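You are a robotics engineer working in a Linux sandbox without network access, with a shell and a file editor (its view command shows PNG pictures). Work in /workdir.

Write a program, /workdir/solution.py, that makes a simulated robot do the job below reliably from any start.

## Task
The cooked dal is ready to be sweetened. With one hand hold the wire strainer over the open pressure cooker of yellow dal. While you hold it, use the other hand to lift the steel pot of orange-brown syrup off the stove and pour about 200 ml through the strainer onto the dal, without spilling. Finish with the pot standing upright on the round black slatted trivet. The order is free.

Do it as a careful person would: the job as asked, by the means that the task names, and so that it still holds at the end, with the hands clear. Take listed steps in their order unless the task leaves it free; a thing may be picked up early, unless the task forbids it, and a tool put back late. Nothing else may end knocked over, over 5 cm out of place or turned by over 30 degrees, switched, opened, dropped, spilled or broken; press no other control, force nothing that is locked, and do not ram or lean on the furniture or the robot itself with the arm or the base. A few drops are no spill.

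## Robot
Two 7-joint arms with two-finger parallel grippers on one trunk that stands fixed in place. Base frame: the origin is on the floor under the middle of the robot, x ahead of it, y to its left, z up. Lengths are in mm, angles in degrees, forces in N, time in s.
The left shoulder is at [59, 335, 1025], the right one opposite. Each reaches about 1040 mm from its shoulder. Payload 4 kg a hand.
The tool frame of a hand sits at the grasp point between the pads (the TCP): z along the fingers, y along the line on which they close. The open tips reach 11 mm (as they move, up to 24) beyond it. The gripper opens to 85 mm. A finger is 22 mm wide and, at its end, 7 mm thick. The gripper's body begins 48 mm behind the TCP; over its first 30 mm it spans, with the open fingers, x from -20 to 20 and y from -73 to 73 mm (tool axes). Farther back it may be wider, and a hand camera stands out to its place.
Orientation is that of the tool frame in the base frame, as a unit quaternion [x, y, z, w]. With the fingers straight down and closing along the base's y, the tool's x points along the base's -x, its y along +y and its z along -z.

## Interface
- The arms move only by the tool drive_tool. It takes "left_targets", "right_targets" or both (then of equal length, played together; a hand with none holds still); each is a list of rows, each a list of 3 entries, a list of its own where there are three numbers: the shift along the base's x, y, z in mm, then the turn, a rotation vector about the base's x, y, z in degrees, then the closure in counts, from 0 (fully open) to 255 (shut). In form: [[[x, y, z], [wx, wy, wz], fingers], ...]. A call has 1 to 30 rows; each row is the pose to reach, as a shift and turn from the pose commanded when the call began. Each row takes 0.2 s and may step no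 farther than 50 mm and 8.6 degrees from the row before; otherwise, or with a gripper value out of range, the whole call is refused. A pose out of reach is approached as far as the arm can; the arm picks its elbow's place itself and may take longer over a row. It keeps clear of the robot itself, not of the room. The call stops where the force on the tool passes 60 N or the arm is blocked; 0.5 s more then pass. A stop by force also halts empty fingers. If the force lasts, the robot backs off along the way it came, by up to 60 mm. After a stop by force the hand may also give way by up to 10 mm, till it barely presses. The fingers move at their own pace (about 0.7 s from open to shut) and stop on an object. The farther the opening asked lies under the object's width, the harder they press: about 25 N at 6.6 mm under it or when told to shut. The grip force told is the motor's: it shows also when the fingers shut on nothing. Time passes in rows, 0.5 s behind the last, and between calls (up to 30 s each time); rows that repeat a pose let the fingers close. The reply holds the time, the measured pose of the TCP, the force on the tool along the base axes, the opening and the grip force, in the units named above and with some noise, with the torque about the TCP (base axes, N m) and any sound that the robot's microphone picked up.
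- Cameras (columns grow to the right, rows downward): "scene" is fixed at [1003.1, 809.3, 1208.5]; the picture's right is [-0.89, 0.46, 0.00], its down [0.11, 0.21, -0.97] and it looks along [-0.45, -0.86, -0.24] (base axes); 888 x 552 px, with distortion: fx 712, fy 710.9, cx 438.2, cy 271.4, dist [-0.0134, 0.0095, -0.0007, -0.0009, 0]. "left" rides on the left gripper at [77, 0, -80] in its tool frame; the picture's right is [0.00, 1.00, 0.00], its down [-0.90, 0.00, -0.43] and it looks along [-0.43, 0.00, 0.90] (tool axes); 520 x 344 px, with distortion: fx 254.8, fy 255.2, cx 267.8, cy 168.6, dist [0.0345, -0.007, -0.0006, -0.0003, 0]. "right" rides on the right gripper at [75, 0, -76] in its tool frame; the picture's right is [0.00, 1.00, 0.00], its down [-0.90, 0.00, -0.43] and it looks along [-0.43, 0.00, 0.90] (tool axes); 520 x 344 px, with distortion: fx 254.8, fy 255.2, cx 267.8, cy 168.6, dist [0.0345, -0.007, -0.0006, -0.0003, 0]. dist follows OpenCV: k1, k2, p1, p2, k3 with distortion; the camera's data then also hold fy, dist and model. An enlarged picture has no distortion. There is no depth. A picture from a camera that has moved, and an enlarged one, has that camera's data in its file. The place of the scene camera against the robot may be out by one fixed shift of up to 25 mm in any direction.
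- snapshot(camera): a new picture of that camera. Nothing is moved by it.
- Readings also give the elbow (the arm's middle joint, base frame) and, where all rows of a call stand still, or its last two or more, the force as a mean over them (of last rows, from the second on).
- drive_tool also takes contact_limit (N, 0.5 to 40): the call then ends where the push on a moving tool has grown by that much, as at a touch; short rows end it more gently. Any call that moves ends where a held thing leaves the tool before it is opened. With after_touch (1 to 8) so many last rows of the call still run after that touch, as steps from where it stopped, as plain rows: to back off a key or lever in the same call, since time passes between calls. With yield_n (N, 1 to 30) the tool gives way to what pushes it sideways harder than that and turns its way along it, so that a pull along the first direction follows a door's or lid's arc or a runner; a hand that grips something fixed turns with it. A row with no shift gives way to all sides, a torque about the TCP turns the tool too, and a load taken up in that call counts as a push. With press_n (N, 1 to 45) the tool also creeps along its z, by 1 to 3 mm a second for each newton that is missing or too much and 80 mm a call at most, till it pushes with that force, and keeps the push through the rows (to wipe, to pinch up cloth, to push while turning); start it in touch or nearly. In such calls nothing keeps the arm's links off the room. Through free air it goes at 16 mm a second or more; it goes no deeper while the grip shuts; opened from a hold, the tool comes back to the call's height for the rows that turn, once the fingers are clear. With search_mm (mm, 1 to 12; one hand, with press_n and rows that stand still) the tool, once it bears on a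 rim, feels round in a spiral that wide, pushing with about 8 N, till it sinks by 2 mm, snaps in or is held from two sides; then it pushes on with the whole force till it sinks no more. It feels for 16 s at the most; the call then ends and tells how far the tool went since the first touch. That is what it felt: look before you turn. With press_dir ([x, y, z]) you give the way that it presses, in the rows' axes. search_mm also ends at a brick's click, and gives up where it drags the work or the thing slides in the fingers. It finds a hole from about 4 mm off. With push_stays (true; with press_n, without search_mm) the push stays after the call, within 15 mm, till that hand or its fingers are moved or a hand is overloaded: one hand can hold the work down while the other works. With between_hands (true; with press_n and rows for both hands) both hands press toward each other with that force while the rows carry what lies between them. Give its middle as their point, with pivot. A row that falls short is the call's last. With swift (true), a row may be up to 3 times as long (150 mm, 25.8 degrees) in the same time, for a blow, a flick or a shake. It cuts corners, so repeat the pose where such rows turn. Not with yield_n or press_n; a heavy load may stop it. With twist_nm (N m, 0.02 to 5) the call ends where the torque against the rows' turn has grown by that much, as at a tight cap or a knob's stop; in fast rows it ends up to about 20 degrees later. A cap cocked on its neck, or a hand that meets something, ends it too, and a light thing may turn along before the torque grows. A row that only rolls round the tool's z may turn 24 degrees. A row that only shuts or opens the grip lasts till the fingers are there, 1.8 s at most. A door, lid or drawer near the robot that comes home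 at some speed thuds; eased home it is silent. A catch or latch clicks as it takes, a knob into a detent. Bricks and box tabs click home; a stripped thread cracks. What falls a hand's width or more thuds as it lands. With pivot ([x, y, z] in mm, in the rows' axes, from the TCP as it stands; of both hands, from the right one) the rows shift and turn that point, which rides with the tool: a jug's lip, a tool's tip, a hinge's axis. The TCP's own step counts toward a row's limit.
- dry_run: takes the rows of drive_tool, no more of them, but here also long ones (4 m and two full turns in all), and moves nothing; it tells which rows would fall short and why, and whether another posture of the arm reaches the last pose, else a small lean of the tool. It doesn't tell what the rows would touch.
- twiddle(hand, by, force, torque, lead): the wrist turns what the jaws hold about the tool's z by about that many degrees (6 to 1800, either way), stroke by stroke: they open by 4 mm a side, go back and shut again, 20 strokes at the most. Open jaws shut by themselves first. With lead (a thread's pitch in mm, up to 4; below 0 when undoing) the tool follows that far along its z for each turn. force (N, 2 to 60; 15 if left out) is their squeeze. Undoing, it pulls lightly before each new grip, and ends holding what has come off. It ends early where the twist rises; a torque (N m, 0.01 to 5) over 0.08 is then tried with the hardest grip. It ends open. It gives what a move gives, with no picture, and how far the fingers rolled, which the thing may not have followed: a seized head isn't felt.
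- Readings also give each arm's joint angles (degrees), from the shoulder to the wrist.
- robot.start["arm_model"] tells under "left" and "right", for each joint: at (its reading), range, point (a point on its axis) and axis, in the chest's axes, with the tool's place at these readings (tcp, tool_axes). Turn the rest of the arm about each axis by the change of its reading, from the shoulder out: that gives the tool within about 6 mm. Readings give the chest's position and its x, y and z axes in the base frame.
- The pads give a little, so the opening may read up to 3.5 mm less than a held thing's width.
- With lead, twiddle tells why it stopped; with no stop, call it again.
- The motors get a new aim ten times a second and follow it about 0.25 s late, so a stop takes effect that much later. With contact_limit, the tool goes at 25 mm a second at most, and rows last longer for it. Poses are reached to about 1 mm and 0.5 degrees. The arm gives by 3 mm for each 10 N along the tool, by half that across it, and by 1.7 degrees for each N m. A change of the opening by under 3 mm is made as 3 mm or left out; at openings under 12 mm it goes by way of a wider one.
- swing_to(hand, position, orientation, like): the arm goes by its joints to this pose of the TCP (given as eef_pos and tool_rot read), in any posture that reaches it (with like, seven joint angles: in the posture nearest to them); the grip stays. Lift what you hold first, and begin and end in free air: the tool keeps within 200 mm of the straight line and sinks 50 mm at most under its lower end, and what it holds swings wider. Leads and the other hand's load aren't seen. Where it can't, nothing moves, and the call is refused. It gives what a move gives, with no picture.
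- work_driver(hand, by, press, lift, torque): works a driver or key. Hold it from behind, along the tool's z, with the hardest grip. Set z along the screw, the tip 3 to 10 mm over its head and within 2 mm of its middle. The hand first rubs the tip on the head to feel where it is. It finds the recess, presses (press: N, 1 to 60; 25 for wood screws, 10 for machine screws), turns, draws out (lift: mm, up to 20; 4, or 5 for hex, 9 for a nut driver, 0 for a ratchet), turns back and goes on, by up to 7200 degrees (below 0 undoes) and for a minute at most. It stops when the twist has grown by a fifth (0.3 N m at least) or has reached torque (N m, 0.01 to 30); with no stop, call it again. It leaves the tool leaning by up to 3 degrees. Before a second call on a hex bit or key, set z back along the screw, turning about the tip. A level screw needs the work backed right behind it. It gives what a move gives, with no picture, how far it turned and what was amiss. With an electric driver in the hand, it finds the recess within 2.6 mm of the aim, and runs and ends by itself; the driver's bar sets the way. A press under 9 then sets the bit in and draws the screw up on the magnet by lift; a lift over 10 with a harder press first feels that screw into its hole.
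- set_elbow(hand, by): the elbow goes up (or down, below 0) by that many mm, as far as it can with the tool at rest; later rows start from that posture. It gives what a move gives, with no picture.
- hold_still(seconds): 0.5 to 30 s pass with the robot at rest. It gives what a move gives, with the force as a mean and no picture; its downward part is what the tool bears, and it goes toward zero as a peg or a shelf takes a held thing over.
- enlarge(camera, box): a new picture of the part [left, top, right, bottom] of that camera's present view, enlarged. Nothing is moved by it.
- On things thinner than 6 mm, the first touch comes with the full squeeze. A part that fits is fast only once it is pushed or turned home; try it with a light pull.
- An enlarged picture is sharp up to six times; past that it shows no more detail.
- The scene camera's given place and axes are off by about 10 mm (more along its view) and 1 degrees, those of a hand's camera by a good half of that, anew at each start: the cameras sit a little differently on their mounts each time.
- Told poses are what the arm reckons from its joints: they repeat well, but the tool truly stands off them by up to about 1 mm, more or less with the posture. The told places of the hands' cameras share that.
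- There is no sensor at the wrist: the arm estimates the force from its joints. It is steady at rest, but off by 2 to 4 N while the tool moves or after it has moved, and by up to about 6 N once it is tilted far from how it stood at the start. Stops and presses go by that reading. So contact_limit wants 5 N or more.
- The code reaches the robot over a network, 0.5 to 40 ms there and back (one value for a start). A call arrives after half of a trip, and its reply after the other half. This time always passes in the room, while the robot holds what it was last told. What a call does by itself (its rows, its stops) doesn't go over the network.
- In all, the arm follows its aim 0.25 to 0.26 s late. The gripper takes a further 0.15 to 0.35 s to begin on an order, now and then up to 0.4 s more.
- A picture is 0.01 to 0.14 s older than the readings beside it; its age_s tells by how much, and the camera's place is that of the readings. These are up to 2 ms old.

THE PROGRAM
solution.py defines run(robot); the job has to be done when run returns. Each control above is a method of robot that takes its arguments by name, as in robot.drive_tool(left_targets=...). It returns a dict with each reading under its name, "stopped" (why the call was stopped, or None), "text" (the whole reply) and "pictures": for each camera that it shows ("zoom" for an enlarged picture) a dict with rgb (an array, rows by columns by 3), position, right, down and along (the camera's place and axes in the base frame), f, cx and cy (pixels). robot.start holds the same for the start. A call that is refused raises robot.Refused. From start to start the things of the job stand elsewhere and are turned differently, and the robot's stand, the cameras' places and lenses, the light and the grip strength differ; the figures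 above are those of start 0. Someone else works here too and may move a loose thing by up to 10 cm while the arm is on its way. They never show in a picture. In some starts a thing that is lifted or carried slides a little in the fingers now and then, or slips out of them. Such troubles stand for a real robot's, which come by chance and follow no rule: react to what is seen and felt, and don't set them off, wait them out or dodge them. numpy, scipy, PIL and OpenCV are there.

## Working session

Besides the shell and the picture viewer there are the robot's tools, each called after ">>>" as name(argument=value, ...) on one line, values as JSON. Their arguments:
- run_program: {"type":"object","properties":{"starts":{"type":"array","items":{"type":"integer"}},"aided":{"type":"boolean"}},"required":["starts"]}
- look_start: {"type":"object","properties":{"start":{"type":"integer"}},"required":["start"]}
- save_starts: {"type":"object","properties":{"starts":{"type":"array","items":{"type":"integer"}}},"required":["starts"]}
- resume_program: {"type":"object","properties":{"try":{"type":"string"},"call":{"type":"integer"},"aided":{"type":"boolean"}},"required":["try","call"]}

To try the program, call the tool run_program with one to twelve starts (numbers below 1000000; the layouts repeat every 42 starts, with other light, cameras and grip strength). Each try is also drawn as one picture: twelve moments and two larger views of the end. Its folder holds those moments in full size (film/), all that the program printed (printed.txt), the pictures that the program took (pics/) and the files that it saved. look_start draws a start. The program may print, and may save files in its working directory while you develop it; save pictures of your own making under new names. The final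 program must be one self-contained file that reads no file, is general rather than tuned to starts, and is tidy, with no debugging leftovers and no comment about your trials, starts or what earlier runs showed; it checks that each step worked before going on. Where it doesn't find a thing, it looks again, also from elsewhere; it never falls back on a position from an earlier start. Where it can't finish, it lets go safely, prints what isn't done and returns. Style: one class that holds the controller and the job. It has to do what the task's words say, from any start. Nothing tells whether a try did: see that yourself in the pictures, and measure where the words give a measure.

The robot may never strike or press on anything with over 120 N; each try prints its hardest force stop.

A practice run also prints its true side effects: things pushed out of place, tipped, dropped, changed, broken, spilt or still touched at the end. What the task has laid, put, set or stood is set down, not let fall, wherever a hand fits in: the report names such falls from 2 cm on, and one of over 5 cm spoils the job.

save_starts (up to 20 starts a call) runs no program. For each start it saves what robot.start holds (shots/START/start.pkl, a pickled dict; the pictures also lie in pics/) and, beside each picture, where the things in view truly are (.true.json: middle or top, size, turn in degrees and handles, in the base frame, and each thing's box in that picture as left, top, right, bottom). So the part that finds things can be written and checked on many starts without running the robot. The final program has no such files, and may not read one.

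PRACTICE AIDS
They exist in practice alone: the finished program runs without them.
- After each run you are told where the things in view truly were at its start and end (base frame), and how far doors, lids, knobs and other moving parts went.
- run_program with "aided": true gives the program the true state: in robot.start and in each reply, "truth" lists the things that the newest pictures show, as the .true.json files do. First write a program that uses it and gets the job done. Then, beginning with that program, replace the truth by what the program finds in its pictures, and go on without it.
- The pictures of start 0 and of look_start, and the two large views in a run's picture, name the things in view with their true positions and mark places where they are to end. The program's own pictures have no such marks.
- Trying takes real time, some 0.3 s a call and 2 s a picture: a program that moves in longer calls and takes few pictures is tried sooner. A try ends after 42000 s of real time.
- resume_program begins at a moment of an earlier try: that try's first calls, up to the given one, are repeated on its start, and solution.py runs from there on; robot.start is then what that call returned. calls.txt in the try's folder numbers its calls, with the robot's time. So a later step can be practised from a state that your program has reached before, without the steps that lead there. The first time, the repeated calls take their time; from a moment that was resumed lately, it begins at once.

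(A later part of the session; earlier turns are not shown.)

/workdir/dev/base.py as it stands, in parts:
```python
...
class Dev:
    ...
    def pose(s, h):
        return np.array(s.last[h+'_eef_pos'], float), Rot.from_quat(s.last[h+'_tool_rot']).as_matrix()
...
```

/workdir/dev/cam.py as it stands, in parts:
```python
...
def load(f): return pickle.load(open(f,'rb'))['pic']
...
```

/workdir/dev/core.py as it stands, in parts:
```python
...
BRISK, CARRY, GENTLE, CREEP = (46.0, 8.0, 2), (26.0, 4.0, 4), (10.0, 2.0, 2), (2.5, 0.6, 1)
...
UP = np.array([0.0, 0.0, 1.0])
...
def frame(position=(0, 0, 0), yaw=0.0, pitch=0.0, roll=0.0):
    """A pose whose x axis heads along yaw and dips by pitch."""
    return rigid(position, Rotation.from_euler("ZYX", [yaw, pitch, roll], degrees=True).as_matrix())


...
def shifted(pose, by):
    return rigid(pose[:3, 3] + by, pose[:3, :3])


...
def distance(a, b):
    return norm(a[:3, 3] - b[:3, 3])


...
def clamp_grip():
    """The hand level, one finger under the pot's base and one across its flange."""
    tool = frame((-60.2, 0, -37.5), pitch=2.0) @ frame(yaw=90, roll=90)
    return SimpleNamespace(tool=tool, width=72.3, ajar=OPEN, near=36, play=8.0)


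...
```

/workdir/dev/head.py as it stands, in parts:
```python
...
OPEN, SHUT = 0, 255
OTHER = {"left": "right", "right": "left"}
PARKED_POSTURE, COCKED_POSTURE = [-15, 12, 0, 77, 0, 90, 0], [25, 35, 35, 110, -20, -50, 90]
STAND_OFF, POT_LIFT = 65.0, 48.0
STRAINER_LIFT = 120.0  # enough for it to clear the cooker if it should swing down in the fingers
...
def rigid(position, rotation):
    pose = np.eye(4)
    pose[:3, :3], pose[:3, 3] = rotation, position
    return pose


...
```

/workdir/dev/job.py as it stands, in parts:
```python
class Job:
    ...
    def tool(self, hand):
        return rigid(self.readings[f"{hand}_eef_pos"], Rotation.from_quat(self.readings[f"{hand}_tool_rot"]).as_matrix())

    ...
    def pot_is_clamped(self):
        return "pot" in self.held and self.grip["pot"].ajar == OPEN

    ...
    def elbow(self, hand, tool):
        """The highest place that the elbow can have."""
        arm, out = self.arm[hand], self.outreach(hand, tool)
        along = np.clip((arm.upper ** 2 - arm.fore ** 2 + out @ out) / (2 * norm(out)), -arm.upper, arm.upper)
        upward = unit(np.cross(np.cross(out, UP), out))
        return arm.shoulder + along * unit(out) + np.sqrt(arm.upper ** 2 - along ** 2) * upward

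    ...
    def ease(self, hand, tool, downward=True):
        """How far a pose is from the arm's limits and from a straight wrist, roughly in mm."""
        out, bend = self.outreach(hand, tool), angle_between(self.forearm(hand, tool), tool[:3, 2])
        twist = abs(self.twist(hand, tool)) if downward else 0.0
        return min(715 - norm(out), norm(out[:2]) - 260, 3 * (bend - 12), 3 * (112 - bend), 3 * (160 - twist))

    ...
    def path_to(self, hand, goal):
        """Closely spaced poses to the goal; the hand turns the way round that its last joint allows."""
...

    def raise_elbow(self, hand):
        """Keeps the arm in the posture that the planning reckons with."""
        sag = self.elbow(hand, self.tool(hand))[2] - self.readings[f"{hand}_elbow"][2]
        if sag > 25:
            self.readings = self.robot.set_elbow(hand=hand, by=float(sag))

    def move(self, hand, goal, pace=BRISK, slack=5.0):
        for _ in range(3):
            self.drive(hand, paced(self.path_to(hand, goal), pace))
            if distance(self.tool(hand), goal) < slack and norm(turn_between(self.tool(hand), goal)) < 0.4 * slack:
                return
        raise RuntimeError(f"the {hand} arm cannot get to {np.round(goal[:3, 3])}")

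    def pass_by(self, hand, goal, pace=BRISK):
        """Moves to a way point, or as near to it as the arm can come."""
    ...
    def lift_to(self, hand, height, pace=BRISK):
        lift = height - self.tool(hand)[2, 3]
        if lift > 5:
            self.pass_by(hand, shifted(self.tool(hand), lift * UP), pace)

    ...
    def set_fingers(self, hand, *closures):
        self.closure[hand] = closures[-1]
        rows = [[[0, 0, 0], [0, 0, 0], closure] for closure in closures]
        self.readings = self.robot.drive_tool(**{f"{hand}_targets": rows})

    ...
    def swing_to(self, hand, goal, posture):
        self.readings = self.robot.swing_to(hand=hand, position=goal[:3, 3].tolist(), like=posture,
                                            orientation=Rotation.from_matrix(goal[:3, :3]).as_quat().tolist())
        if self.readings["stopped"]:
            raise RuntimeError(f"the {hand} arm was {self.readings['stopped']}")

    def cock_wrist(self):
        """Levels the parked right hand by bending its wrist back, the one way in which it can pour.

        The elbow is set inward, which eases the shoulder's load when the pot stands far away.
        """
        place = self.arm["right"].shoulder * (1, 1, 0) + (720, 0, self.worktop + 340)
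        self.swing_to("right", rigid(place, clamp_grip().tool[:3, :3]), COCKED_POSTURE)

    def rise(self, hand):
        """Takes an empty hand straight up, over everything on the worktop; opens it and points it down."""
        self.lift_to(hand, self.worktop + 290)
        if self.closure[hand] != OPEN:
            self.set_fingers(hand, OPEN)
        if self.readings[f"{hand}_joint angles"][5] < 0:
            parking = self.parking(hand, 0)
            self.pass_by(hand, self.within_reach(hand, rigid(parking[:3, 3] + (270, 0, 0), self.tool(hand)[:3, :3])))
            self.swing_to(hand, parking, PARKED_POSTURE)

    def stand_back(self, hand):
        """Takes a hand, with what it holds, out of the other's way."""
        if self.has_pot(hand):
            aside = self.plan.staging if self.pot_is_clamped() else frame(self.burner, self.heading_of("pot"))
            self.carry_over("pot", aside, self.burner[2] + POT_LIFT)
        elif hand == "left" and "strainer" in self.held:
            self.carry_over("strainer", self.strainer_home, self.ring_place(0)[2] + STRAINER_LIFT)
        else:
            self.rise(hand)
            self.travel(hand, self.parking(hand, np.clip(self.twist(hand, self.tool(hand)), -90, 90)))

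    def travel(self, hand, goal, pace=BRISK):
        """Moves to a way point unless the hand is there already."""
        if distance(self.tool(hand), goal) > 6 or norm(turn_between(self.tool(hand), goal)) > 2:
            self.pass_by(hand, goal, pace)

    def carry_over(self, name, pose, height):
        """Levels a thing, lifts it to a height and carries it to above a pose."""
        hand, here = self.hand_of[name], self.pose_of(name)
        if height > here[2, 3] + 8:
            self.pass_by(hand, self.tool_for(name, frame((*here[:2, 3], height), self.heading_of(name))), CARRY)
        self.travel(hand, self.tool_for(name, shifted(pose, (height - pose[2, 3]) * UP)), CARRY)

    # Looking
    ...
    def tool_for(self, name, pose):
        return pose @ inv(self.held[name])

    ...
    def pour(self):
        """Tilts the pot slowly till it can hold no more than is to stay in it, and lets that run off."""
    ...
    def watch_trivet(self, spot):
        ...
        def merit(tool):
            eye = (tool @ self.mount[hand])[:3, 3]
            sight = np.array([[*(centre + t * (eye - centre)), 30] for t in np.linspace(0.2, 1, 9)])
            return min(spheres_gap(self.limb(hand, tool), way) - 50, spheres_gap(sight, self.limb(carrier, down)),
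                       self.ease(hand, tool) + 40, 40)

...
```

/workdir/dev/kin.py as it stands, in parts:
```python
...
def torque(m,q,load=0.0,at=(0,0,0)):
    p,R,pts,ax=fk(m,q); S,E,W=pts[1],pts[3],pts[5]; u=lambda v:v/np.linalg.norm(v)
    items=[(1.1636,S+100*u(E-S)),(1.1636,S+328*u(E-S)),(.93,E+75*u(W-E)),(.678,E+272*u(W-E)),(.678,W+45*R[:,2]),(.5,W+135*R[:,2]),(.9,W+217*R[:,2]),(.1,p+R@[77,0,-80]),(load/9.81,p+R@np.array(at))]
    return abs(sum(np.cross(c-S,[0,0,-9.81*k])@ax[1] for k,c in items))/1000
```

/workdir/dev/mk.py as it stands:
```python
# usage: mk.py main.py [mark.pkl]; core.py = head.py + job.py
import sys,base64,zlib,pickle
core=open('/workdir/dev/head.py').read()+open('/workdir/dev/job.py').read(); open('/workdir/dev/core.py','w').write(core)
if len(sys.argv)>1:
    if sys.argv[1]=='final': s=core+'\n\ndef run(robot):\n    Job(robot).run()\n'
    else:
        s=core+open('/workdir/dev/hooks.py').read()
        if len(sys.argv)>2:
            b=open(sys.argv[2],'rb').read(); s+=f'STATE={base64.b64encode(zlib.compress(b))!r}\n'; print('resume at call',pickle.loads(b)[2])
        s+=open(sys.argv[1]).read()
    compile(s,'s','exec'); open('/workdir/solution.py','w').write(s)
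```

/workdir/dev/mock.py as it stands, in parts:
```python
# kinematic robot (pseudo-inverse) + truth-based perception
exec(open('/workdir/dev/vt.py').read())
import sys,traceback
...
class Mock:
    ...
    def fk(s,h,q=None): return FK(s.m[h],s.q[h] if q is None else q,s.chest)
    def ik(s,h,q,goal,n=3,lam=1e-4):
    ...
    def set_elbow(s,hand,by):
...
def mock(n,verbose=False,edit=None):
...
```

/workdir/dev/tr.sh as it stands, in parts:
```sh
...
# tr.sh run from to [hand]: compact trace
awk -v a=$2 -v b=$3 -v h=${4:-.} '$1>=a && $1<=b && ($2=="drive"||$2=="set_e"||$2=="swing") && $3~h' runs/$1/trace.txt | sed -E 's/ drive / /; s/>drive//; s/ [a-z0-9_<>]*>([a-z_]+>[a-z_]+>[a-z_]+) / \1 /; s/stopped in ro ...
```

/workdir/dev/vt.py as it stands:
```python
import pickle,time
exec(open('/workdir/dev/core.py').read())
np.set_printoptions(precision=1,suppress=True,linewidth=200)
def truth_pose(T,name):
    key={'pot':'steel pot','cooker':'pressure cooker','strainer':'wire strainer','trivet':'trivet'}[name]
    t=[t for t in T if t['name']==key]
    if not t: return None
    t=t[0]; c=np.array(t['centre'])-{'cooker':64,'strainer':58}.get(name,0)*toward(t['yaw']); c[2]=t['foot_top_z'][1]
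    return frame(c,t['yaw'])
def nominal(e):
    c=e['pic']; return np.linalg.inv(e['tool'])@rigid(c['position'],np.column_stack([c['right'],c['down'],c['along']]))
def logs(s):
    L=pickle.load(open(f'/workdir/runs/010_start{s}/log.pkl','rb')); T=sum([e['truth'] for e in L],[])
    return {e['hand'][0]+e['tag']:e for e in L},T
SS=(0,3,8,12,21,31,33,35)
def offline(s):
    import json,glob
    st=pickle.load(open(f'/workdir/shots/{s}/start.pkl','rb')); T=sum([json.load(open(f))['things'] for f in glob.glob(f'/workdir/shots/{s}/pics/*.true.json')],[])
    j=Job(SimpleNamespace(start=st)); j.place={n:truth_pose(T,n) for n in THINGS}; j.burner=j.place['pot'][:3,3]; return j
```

```bash
cd /workdir && cat > dev/ed.py <<'E'
class Ed:
    def __init__(s,p): s.p='/workdir/dev/'+p; s.s=open(s.p).read()
    def rep(s,a,b):
        assert s.s.count(a)==1,(a,s.s.count(a)); s.s=s.s.replace(a,b); return s
    def between(s,a,b,new):
        assert s.s.count(a)==1,(a,s.s.count(a)); i=s.s.index(a); k=s.s.index(b,i); s.s=s.s[:i]+new+s.s[k:]; return s
    def save(s): open(s.p,'w').write(s.s)
E
python3 - <<'E'
import sys; sys.path.insert(0,'/workdir/dev')
from ed import Ed
e=Ed('job.py')
e.between('    def raise_elbow(','    def move(','''    def raise_elbow(self, hand, allowed=25.0):
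        """Keeps the arm in the posture that the planning reckons with."""
        sag = self.elbow(hand, self.tool(hand))[2] - self.readings[f"{hand}_elbow"][2]
        if sag > allowed:
            self.readings = self.robot.set_elbow(hand=hand, by=float(sag + 15))

''')
e.rep('''        self.travel(hand, self.tool_for(name, shifted(pose, (height - pose[2, 3]) * UP)), CARRY)
''','''        goal = self.tool_for(name, shifted(pose, (height - pose[2, 3]) * UP))
        if name == "pot" and self.pot_is_clamped() and distance(self.tool(hand), goal) > 250:
            self.pass_by(hand, self.path_to(hand, goal)[20], CARRY)
            self.raise_elbow(hand, 5.0)
        self.travel(hand, goal, CARRY)
''')
e.save()
E
python3 dev/mk.py && (python3 dev/mock.py $(seq 0 19) > /tmp/a.txt & python3 dev/mock.py $(seq 20 39) > /tmp/b.txt; wait; cat /tmp/a.txt /tmp/b.txt | uniq | cut -c1-260)
```

```text
0 217 l h60/100 clamp_pot/r:-tq=-34.6 line_up/r:limJ6=6.3 line_up/r:-tq=-34.4 pour/r:limJ6=6.2 return_strainer/l:limJ6=3.9 return_pot/r:limJ6=7.0
1 203 l h70/100 pinch_pot/l:-tq=-33.9
2 211 r h70/80 pour/r:limJ6=7.9 set_pot_down/l:limJ6=6.0 -/l:limJ6=2.3
3 205 r h40/90 clamp_pot/l:limJ6=7.9 line_up/r:limJ6=2.7 pour/r:limJ6=2.3 return_strainer/l:limJ6=7.9 return_pot/r:limJ6=2.9
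4 199 r h60/90
5 213 r h70/90 line_up/r:limJ6=5.8 pour/r:limJ6=5.6 return_pot/r:limJ6=6.4 set_pot_down/l:limJ6=3.8 -/l:limJ6=0.3
6 197 l h60/60 survey/l:limJ7=6.6 line_up/r:limJ4=7.3 return_pot/r:limJ4=7.2 set_pot_down/l:limJ7=3.6
7 215 l h70/100 line_up/r:limJ6=4.7 pour/r:limJ6=4.6 return_pot/r:limJ6=5.5
8 200 r h50/110 set_pot_down/l:limJ6=6.7 -/l:limJ6=6.5
9 212 r h70/80 pour/r:limJ6=7.9 set_pot_down/l:limJ6=1.4 -/l:limJ6=0.0
10 205 l h60/100 line_up/r:limJ4=6.5 pour/r:limJ6=6.3 return_pot/r:limJ6=7.0
11 199 r h70/110 line_up/r:-step=-12.0 -/l:limJ6=6.4
12 206 l h50/100 line_up/r:limJ4=6.6 pour/r:limJ6=7.5 return_pot/r:limJ4=7.3
Trouble: the left arm cannot get to [ 402.   58. 1005.].
Not done: pouring the syrup.
Not done: standing the pot on the trivet.
20 205 r h50/100 line_up/r:limJ6=2.2 pour/r:limJ6=2.0 return_pot/r:limJ6=2.7
21 198 l h60/60 line_up/r:limJ4=7.4 return_pot/r:limJ4=7.3
22 199 r h70/80 pour/r:limJ6=7.9 set_pot_down/l:limJ6=4.3 -/l:limJ6=1.3
23 214 r h70/80 pour/r:limJ6=7.9 set_pot_down/l:limJ6=0.9 -/l:limJ6=1.1
24 214 l h70/70 line_up/r:limJ4=7.1 return_pot/r:limJ4=7.3
25 213 l h70/80 pour/r:limJ6=7.9
26 212 r h70/80 pour/r:limJ6=7.9 set_pot_down/l:limJ6=2.1 -/l:limJ6=0.8
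27 214 l h80/80 clamp_pot/r:-tq=-34.6 line_up/r:limJ6=7.4 line_up/r:-tq=-34.4 pour/r:limJ6=7.4
28 217 l h70/110 pour/r:load=13.1 pinch_pot/l:-tq=-34.0
29 200 r h60/100
30 213 r h60/80 line_up/r:limJ6=3.9 pour/r:limJ6=3.6 return_pot/r:limJ6=4.2 set_pot_down/l:limJ6=2.5 -/l:limJ6=1.6
Trouble: the left arm cannot get to [ 510.   68. 1005.].
Not done: pouring the syrup.
Not done: standing the pot on the trivet.Traceback (most recent call last):
  File "/workdir/dev/mock.py", line 105, in <module>
    for n in (range(40) if 'all' in a else map(int,[x for x in a if x!='v'])): mock(n,v)
                                                                               ~~~~^^^^^
  File "/workdir/dev/mock.py", line 101, in mock
    print(n,round(m.t),j.hand_of['pot'][0],f'h{j.plan.heading}/{j.plan.handle}',*o)
                                               ^^^^^^^^^^^^^^
AttributeError: 'NoneType' object has no attribute 'heading'
Traceback (most recent call last):
  File "/workdir/dev/mock.py", line 105, in <module>
    for n in (range(40) if 'all' in a else map(int,[x for x in a if x!='v'])): mock(n,v)
                                                                               ~~~~^^^^^
  File "/workdir/dev/mock.py", line 101, in mock
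    print(n,round(m.t),j.hand_of['pot'][0],f'h{j.plan.heading}/{j.plan.handle}',*o)
                                               ^^^^^^^^^^^^^^
AttributeError: 'NoneType' object has no attribute 'heading'
```

```bash
cd /workdir && sed -i "s/f'h{j.plan.heading}\/{j.plan.handle}'/j.plan and f'h{j.plan.heading}\/{j.plan.handle}'/" dev/mock.py && f() { sed -E 's/ +/ /g; s/\. / /g; s/\.\]/]/g; s/pass_by>move/pm/'; }; python3 dev/mock.py 13 v | f | sed -n 9,22p; python3 dev/mock.py 3 v | f | grep -A8 "lift_off" | sed -n 10,24p; python3 dev/mock.py 9 v | f | tail -12 | cut -c1-400
python3 - <<'E'
__name__='x'
exec(open('/workdir/dev/mock.py').read())
import sys; sys.path.insert(0,'/workdir/dev')
from kin import torque
j=offline(0); m=Mock(j.robot.start)
T=frame((919,50,1025),6)@clamp_grip().tool
for q1 in (10,25,35,48,55,60,64):
    q=np.array([q1,65,(q1-35)*2.2,72,-45,-39,99.])
    for _ in range(30): q[0]=q1; q=m.ik('right',q,T,2)
    print(q.round(),round(torque(j.robot.start['arm_model']['right'],q,9,(0,0,60)),1),m.fk('right',q)[1][3].round())
E
```

```text
 r survey>find>pm 14 [ 500 -305 1185] [32 9 37 74 -7 86 7]
 r stand_back>travel>pm 5 [ 447 -439 1130] [ 18 14 45 79 -10 92 11]
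 l survey>search>pm 10 [ 503 242 1214] [175 -8 165 70 2 87 1]
 l survey>calibrate>pm 6 [ 460 145 1047] [175 -6 148 105 8 51 -17]
 l survey>calibrate>pm 6 [ 433 94 1037] [ 175 -18 108 113 60 67 -103]
 l survey>calibrate>pm 3 [ 437 99 1042] [ 175 -46 78 113 78 104 -123]
 l survey>calibrate>pm 3 [ 417 130 1037] [ 175 -27 96 115 66 86 -116]
 elbow [ 175 -27 96 115 66 86 -116]
Trouble: the left arm cannot get to [ 402 58 1005].
 l rise>lift_to>pm 3 [ 417 130 1090] [ 169 -23 90 108 62 90 -107]
 elbow [174 -11 108 108 53 76 -98]
 l stand_back>travel>pm 12 [ 451 430 1130] [124 -16 127 79 13 91 -84]
 r survey>search>pm 6 [ 498 -241 1213] [39 7 33 72 -5 85 5]
 r gauge>calibrate>pm 12 [ 686 -11 1149] [ 68 38 53 64 3 51 -99]
 r keep_trying>sweeten>clamp_pot>lift_off 6 [ 759 -56 1006] [ 45 51 21 105 -29 -57 88]
 l make_way>travel>pm 5 [ 465 152 1068] [ 12 14 7 91 -28 74 -87]
 r stand_back>carry_over>pm 4 [ 759 -56 1029] [ 45 48 21 105 -29 -55 90]
 r stand_back>carry_over>pm 16 [ 596 -332 1029] [ -1 43 35 139 49 -103 72]
 elbow [-25 38 1 138 50 -86 87]
 r carry_over>travel>pm 18 [ 285 -539 1029] [ -76 45 23 115 128 -114 83]
 l sweeten>line_up>pm 21 [ 453 -293 1068] [ 52 49 4 31 -19 80 -140]
 l keep_trying>sweeten>line_up>move 8 [ 465 -308 948] [ 52 53 3 45 -20 63 -135]
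 r keep_trying>sweeten>pour>move 6 [ 341 -492 1015] [ -69 44 20 123 121 -107 85]
--
 r keep_trying>put_away>pinch_pot>lift_off 8 [ 753 -121 1028] [ 38 39 35 68 -22 46 -44]
 l set_pot_down>watch_trivet>pm 15 [ 482 381 1042] [-45 30 -2 100 -53 87 134]
 r carry_over>travel>pm 14 [ 530 26 1027] [ 83 30 53 91 -7 41 -76]
 r keep_trying>put_away>set_pot_down>move 8 [530 26 917] [ 79 37 47 101 -13 24 -75]
 r put_away>set_pot_down>lower_onto>move 5 [530 26 884] [ 77 40 44 103 -14 19 -75]
 r keep_trying>put_away>pinch_pot>lift_off 8 [ 806 -74 1028] [ 35 49 37 48 -26 55 -46]
 l set_pot_down>watch_trivet>pm 13 [ 332 598 1042] [-55 39 35 90 -51 116 154]
 r carry_over>travel>pm 21 [ 514 268 1027] [ 70 43 31 61 -20 48 -47]
 r keep_trying>put_away>set_pot_down>move 8 [514 268 917] [ 70 48 28 71 -23 33 -44]
 r put_away>set_pot_down>lower_onto>move 5 [514 268 884] [ 69 50 26 73 -24 28 -43]
 r put_away>set_pot_down>lower_onto>feel_toward 8 [514 268 865] [ 69 51 25 74 -25 26 -42]
 r keep_trying>put_away>set_pot_down>let_go 4 [514 268 865] [ 69 51 25 74 -25 26 -42]
 r set_pot_down>let_go>pm 8 [488 244 920] [ 72 43 28 80 -23 28 -43]
 r rise>lift_to>pm 5 [ 488 244 1090] [ 73 36 34 61 -18 54 -48]
 r keep_trying>put_away>set_pot_down>rise 1 [ 488 244 1090] [ 73 36 34 61 -18 54 -48]
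 l rise>lift_to>pm 3 [ 332 598 1090] [-60 34 28 86 -50 117 145]
9 212 r h70/80 pour/r:limJ6=7.9[-38, 46, 14, 106, 112, -109, 69] set_pot_down/l:limJ6=1.4[-55, 39, 35, 90, -51, 116, 154] -/l:limJ6=0.0[-60, 34, 28, 86, -50, 117, 145]
[ 12.  75. -53.  70. -19. -66. 151.] 35.4 [ 458. -254. 1138.]
[ 25.  65. -20.  71. -33. -56. 129.] 36.1 [ 406. -174. 1206.]
[ 35.  63.   1.  72. -39. -49. 116.] 35.8 [ 369. -120. 1218.]
[ 48.  65.  27.  72. -45. -38.  99.] 34.6 [ 320.  -50. 1202.]
[ 55.  69.  42.  73. -46. -31.  87.] 33.5 [ 292.  -13. 1175.]
[ 59.  72.  53.  73. -44. -26.  76.] 32.7 [ 274.   11. 1147.]
[ 61.  76.  61.  73. -41. -22.  67.] 32.2 [ 263.   25. 1123.]
```

```bash
cd /workdir && python3 - <<'E'
import sys; sys.path.insert(0,'/workdir/dev')
from ed import Ed
e=Ed('job.py')
e.rep('''        if name == "pot" and self.pot_is_clamped() and distance(self.tool(hand), goal) > 250:
            self.pass_by(hand, self.path_to(hand, goal)[20], CARRY)
            self.raise_elbow(hand, 5.0)
''','''        if name == "pot" and self.pot_is_clamped() and distance(self.tool(hand), goal) > 250:
            for stop in self.path_to(hand, goal)[20::20]:
                self.pass_by(hand, stop, CARRY)
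                self.raise_elbow(hand, 5.0)
''')
e.between('    def cock_wrist(','    def stand_back(','''    def cock_wrist(self):
        """Levels the parked right hand by bending its wrist back, the one way in which it can pour.

        For a pot that stands far away the elbow is set inward, which eases the shoulder's load.
        """
        shoulder = self.arm["right"].shoulder
        inward = np.interp(norm(self.place["pot"][:3, 3] - shoulder), (850, 940), (-15, 38))
        goal = rigid(shoulder * (1, 1, 0) + (720, 0, self.worktop + 340), clamp_grip().tool[:3, :3])
        self.swing_to("right", goal, [inward, 35, 1.4 * inward, 110, 0, -50, 90])

    def rise(self, hand):
        """Takes an empty hand straight up, over everything on the worktop, opens it and unwinds the arm."""
        self.lift_to(hand, self.worktop + 290)
        if self.closure[hand] != OPEN:
            self.set_fingers(hand, OPEN)
        angles = self.readings[f"{hand}_joint angles"]
        if angles[5] < 0 or abs(angles[2]) > 90:
            parking, tool = self.parking(hand, 0), self.tool(hand)
            self.pass_by(hand, rigid(parking[:3, 3] + 270 * tool[:3, 2] * (1, 1, 0), tool[:3, :3]))
            self.swing_to(hand, parking, [-15, 12, 0, 77, 0, 90, 0])

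''')
e.rep('self.ease(hand, tool) + 40, 40)','self.ease(hand, tool) + 15, 40)')
e.save()
e=Ed('head.py')
e.rep('PARKED_POSTURE, COCKED_POSTURE = [-15, 12, 0, 77, 0, 90, 0], [25, 35, 35, 110, -20, -50, 90]\n','').save()
E
python3 dev/mk.py; f() { sed -E 's/ +/ /g; s/\. / /g; s/\.\]/]/g; s/pass_by>move/pm/'; }; python3 dev/mock.py 13 v | f | head -2;  python3 - <<'E'
import pickle,numpy as np
for s in range(40):
    st=pickle.load(open(f'/workdir/shots/{s}/start.pkl','rb'))
    a=[np.round(st[h+'_joint angles']).astype(int).tolist() for h in ('left','right')]
    if min(a[0][1],a[1][1])<6 or s==13: print(s,a,st['left_eef_pos'],st['right_eef_pos'])
E
```

```text
 l stand_back>travel>pm 15 [ 450 430 1130] [114 -24 104 79 24 95 68]
 elbow [154 -12 169 78 2 91 91]
1 [[79, -4, 47, 77, 3, 106, 150], [7, 19, -31, 72, 10, 92, 143]] [318.4, 200.2, 1223.0] [442.0, -126.4, 1125.1]
4 [[28, -1, 1, 79, 0, 103, 153], [-13, 14, -45, 74, 10, 96, 149]] [323.1, 193.3, 1205.4] [417.5, -192.9, 1157.3]
6 [[11, 0, 2, 79, 0, 101, 171], [30, 24, -7, 56, 3, 100, 144]] [364.6, 280.4, 1194.7] [456.0, -61.1, 1156.3]
7 [[-2, 8, -23, 84, 3, 88, 159], [30, 4, -2, 78, 0, 98, 148]] [404.4, 219.0, 1125.1] [344.7, -150.9, 1181.1]
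8 [[29, 2, -1, 75, 0, 103, 150], [33, 5, 0, 79, 0, 96, 147]] [335.1, 170.4, 1209.1] [350.3, -136.6, 1167.7]
9 [[16, 2, -16, 81, 1, 97, 149], [35, 10, -3, 69, 1, 100, 142]] [338.5, 164.4, 1173.3] [363.7, -94.0, 1186.1]
13 [[128, -34, 71, 91, 32, 100, 126], [7, 18, -30, 73, 9, 91, 145]] [385.9, 250.4, 1124.8] [439.5, -134.0, 1125.1]
15 [[28, 2, -3, 79, 0, 99, 149], [33, 13, -8, 63, 2, 104, 139]] [340.6, 160.5, 1182.5] [367.6, -80.4, 1203.8]
16 [[32, 4, 0, 75, 0, 101, 148], [37, 10, -1, 73, 0, 97, 142]] [343.9, 152.3, 1196.8] [364.6, -91.1, 1167.0]
17 [[33, -1, 6, 74, 0, 107, 153], [0, 17, -36, 76, 10, 91, 146]] [321.8, 195.3, 1227.3] [433.2, -154.7, 1124.4]
21 [[42, -2, 15, 76, 1, 106, 153], [40, 13, 0, 68, 0, 99, 140]] [317.5, 201.3, 1223.7] [370.0, -66.6, 1173.3]
22 [[26, -2, 1, 73, 0, 109, 155], [36, 10, -2, 71, 0, 99, 142]] [312.9, 208.8, 1239.9] [365.1, -92.2, 1177.1]
23 [[35, 0, 7, 78, 0, 102, 152], [28, 6, -6, 70, 1, 104, 146]] [328.3, 183.4, 1202.1] [350.6, -137.1, 1210.4]
25 [[-6, 5, -23, 74, 2, 100, 163], [40, 14, 0, 61, 0, 106, 140]] [390.6, 243.3, 1192.6] [369.6, -70.6, 1207.3]
26 [[24, 1, -6, 81, 0, 98, 150], [14, 20, -24, 70, 8, 92, 144]] [333.7, 173.3, 1181.5] [446.5, -110.8, 1125.6]
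27 [[75, -5, 44, 80, 3, 103, 149], [18, 22, -21, 67, 8, 93, 142]] [318.1, 201.3, 1208.1] [450.7, -91.7, 1125.0]
28 [[29, 2, -2, 78, 0, 100, 150], [-7, 13, -37, 73, 8, 96, 151]] [338.3, 164.3, 1192.6] [418.4, -191.0, 1164.0]
29 [[1, 14, -30, 78, 7, 90, 150], [34, 4, 2, 75, 0, 100, 147]] [427.2, 169.7, 1125.6] [347.9, -143.1, 1190.1]
31 [[128, -37, 68, 92, 34, 102, 123], [22, 23, -17, 65, 6, 94, 142]] [380.2, 258.0, 1124.9] [453.5, -77.0, 1124.4]
34 [[-12, 17, -50, 78, 13, 91, 144], [30, 4, -3, 74, 0, 102, 148]] [425.7, 174.3, 1125.0] [345.6, -149.6, 1197.3]
38 [[33, -1, 6, 76, 0, 105, 153], [-4, 16, -39, 77, 10, 90, 147]] [322.7, 192.5, 1216.3] [428.2, -167.2, 1124.8]
39 [[32, 0, 4, 78, 0, 102, 151], [33, 7, -3, 76, 0, 97, 144]] [330.1, 179.2, 1197.4] [356.1, -120.1, 1172.7]
```

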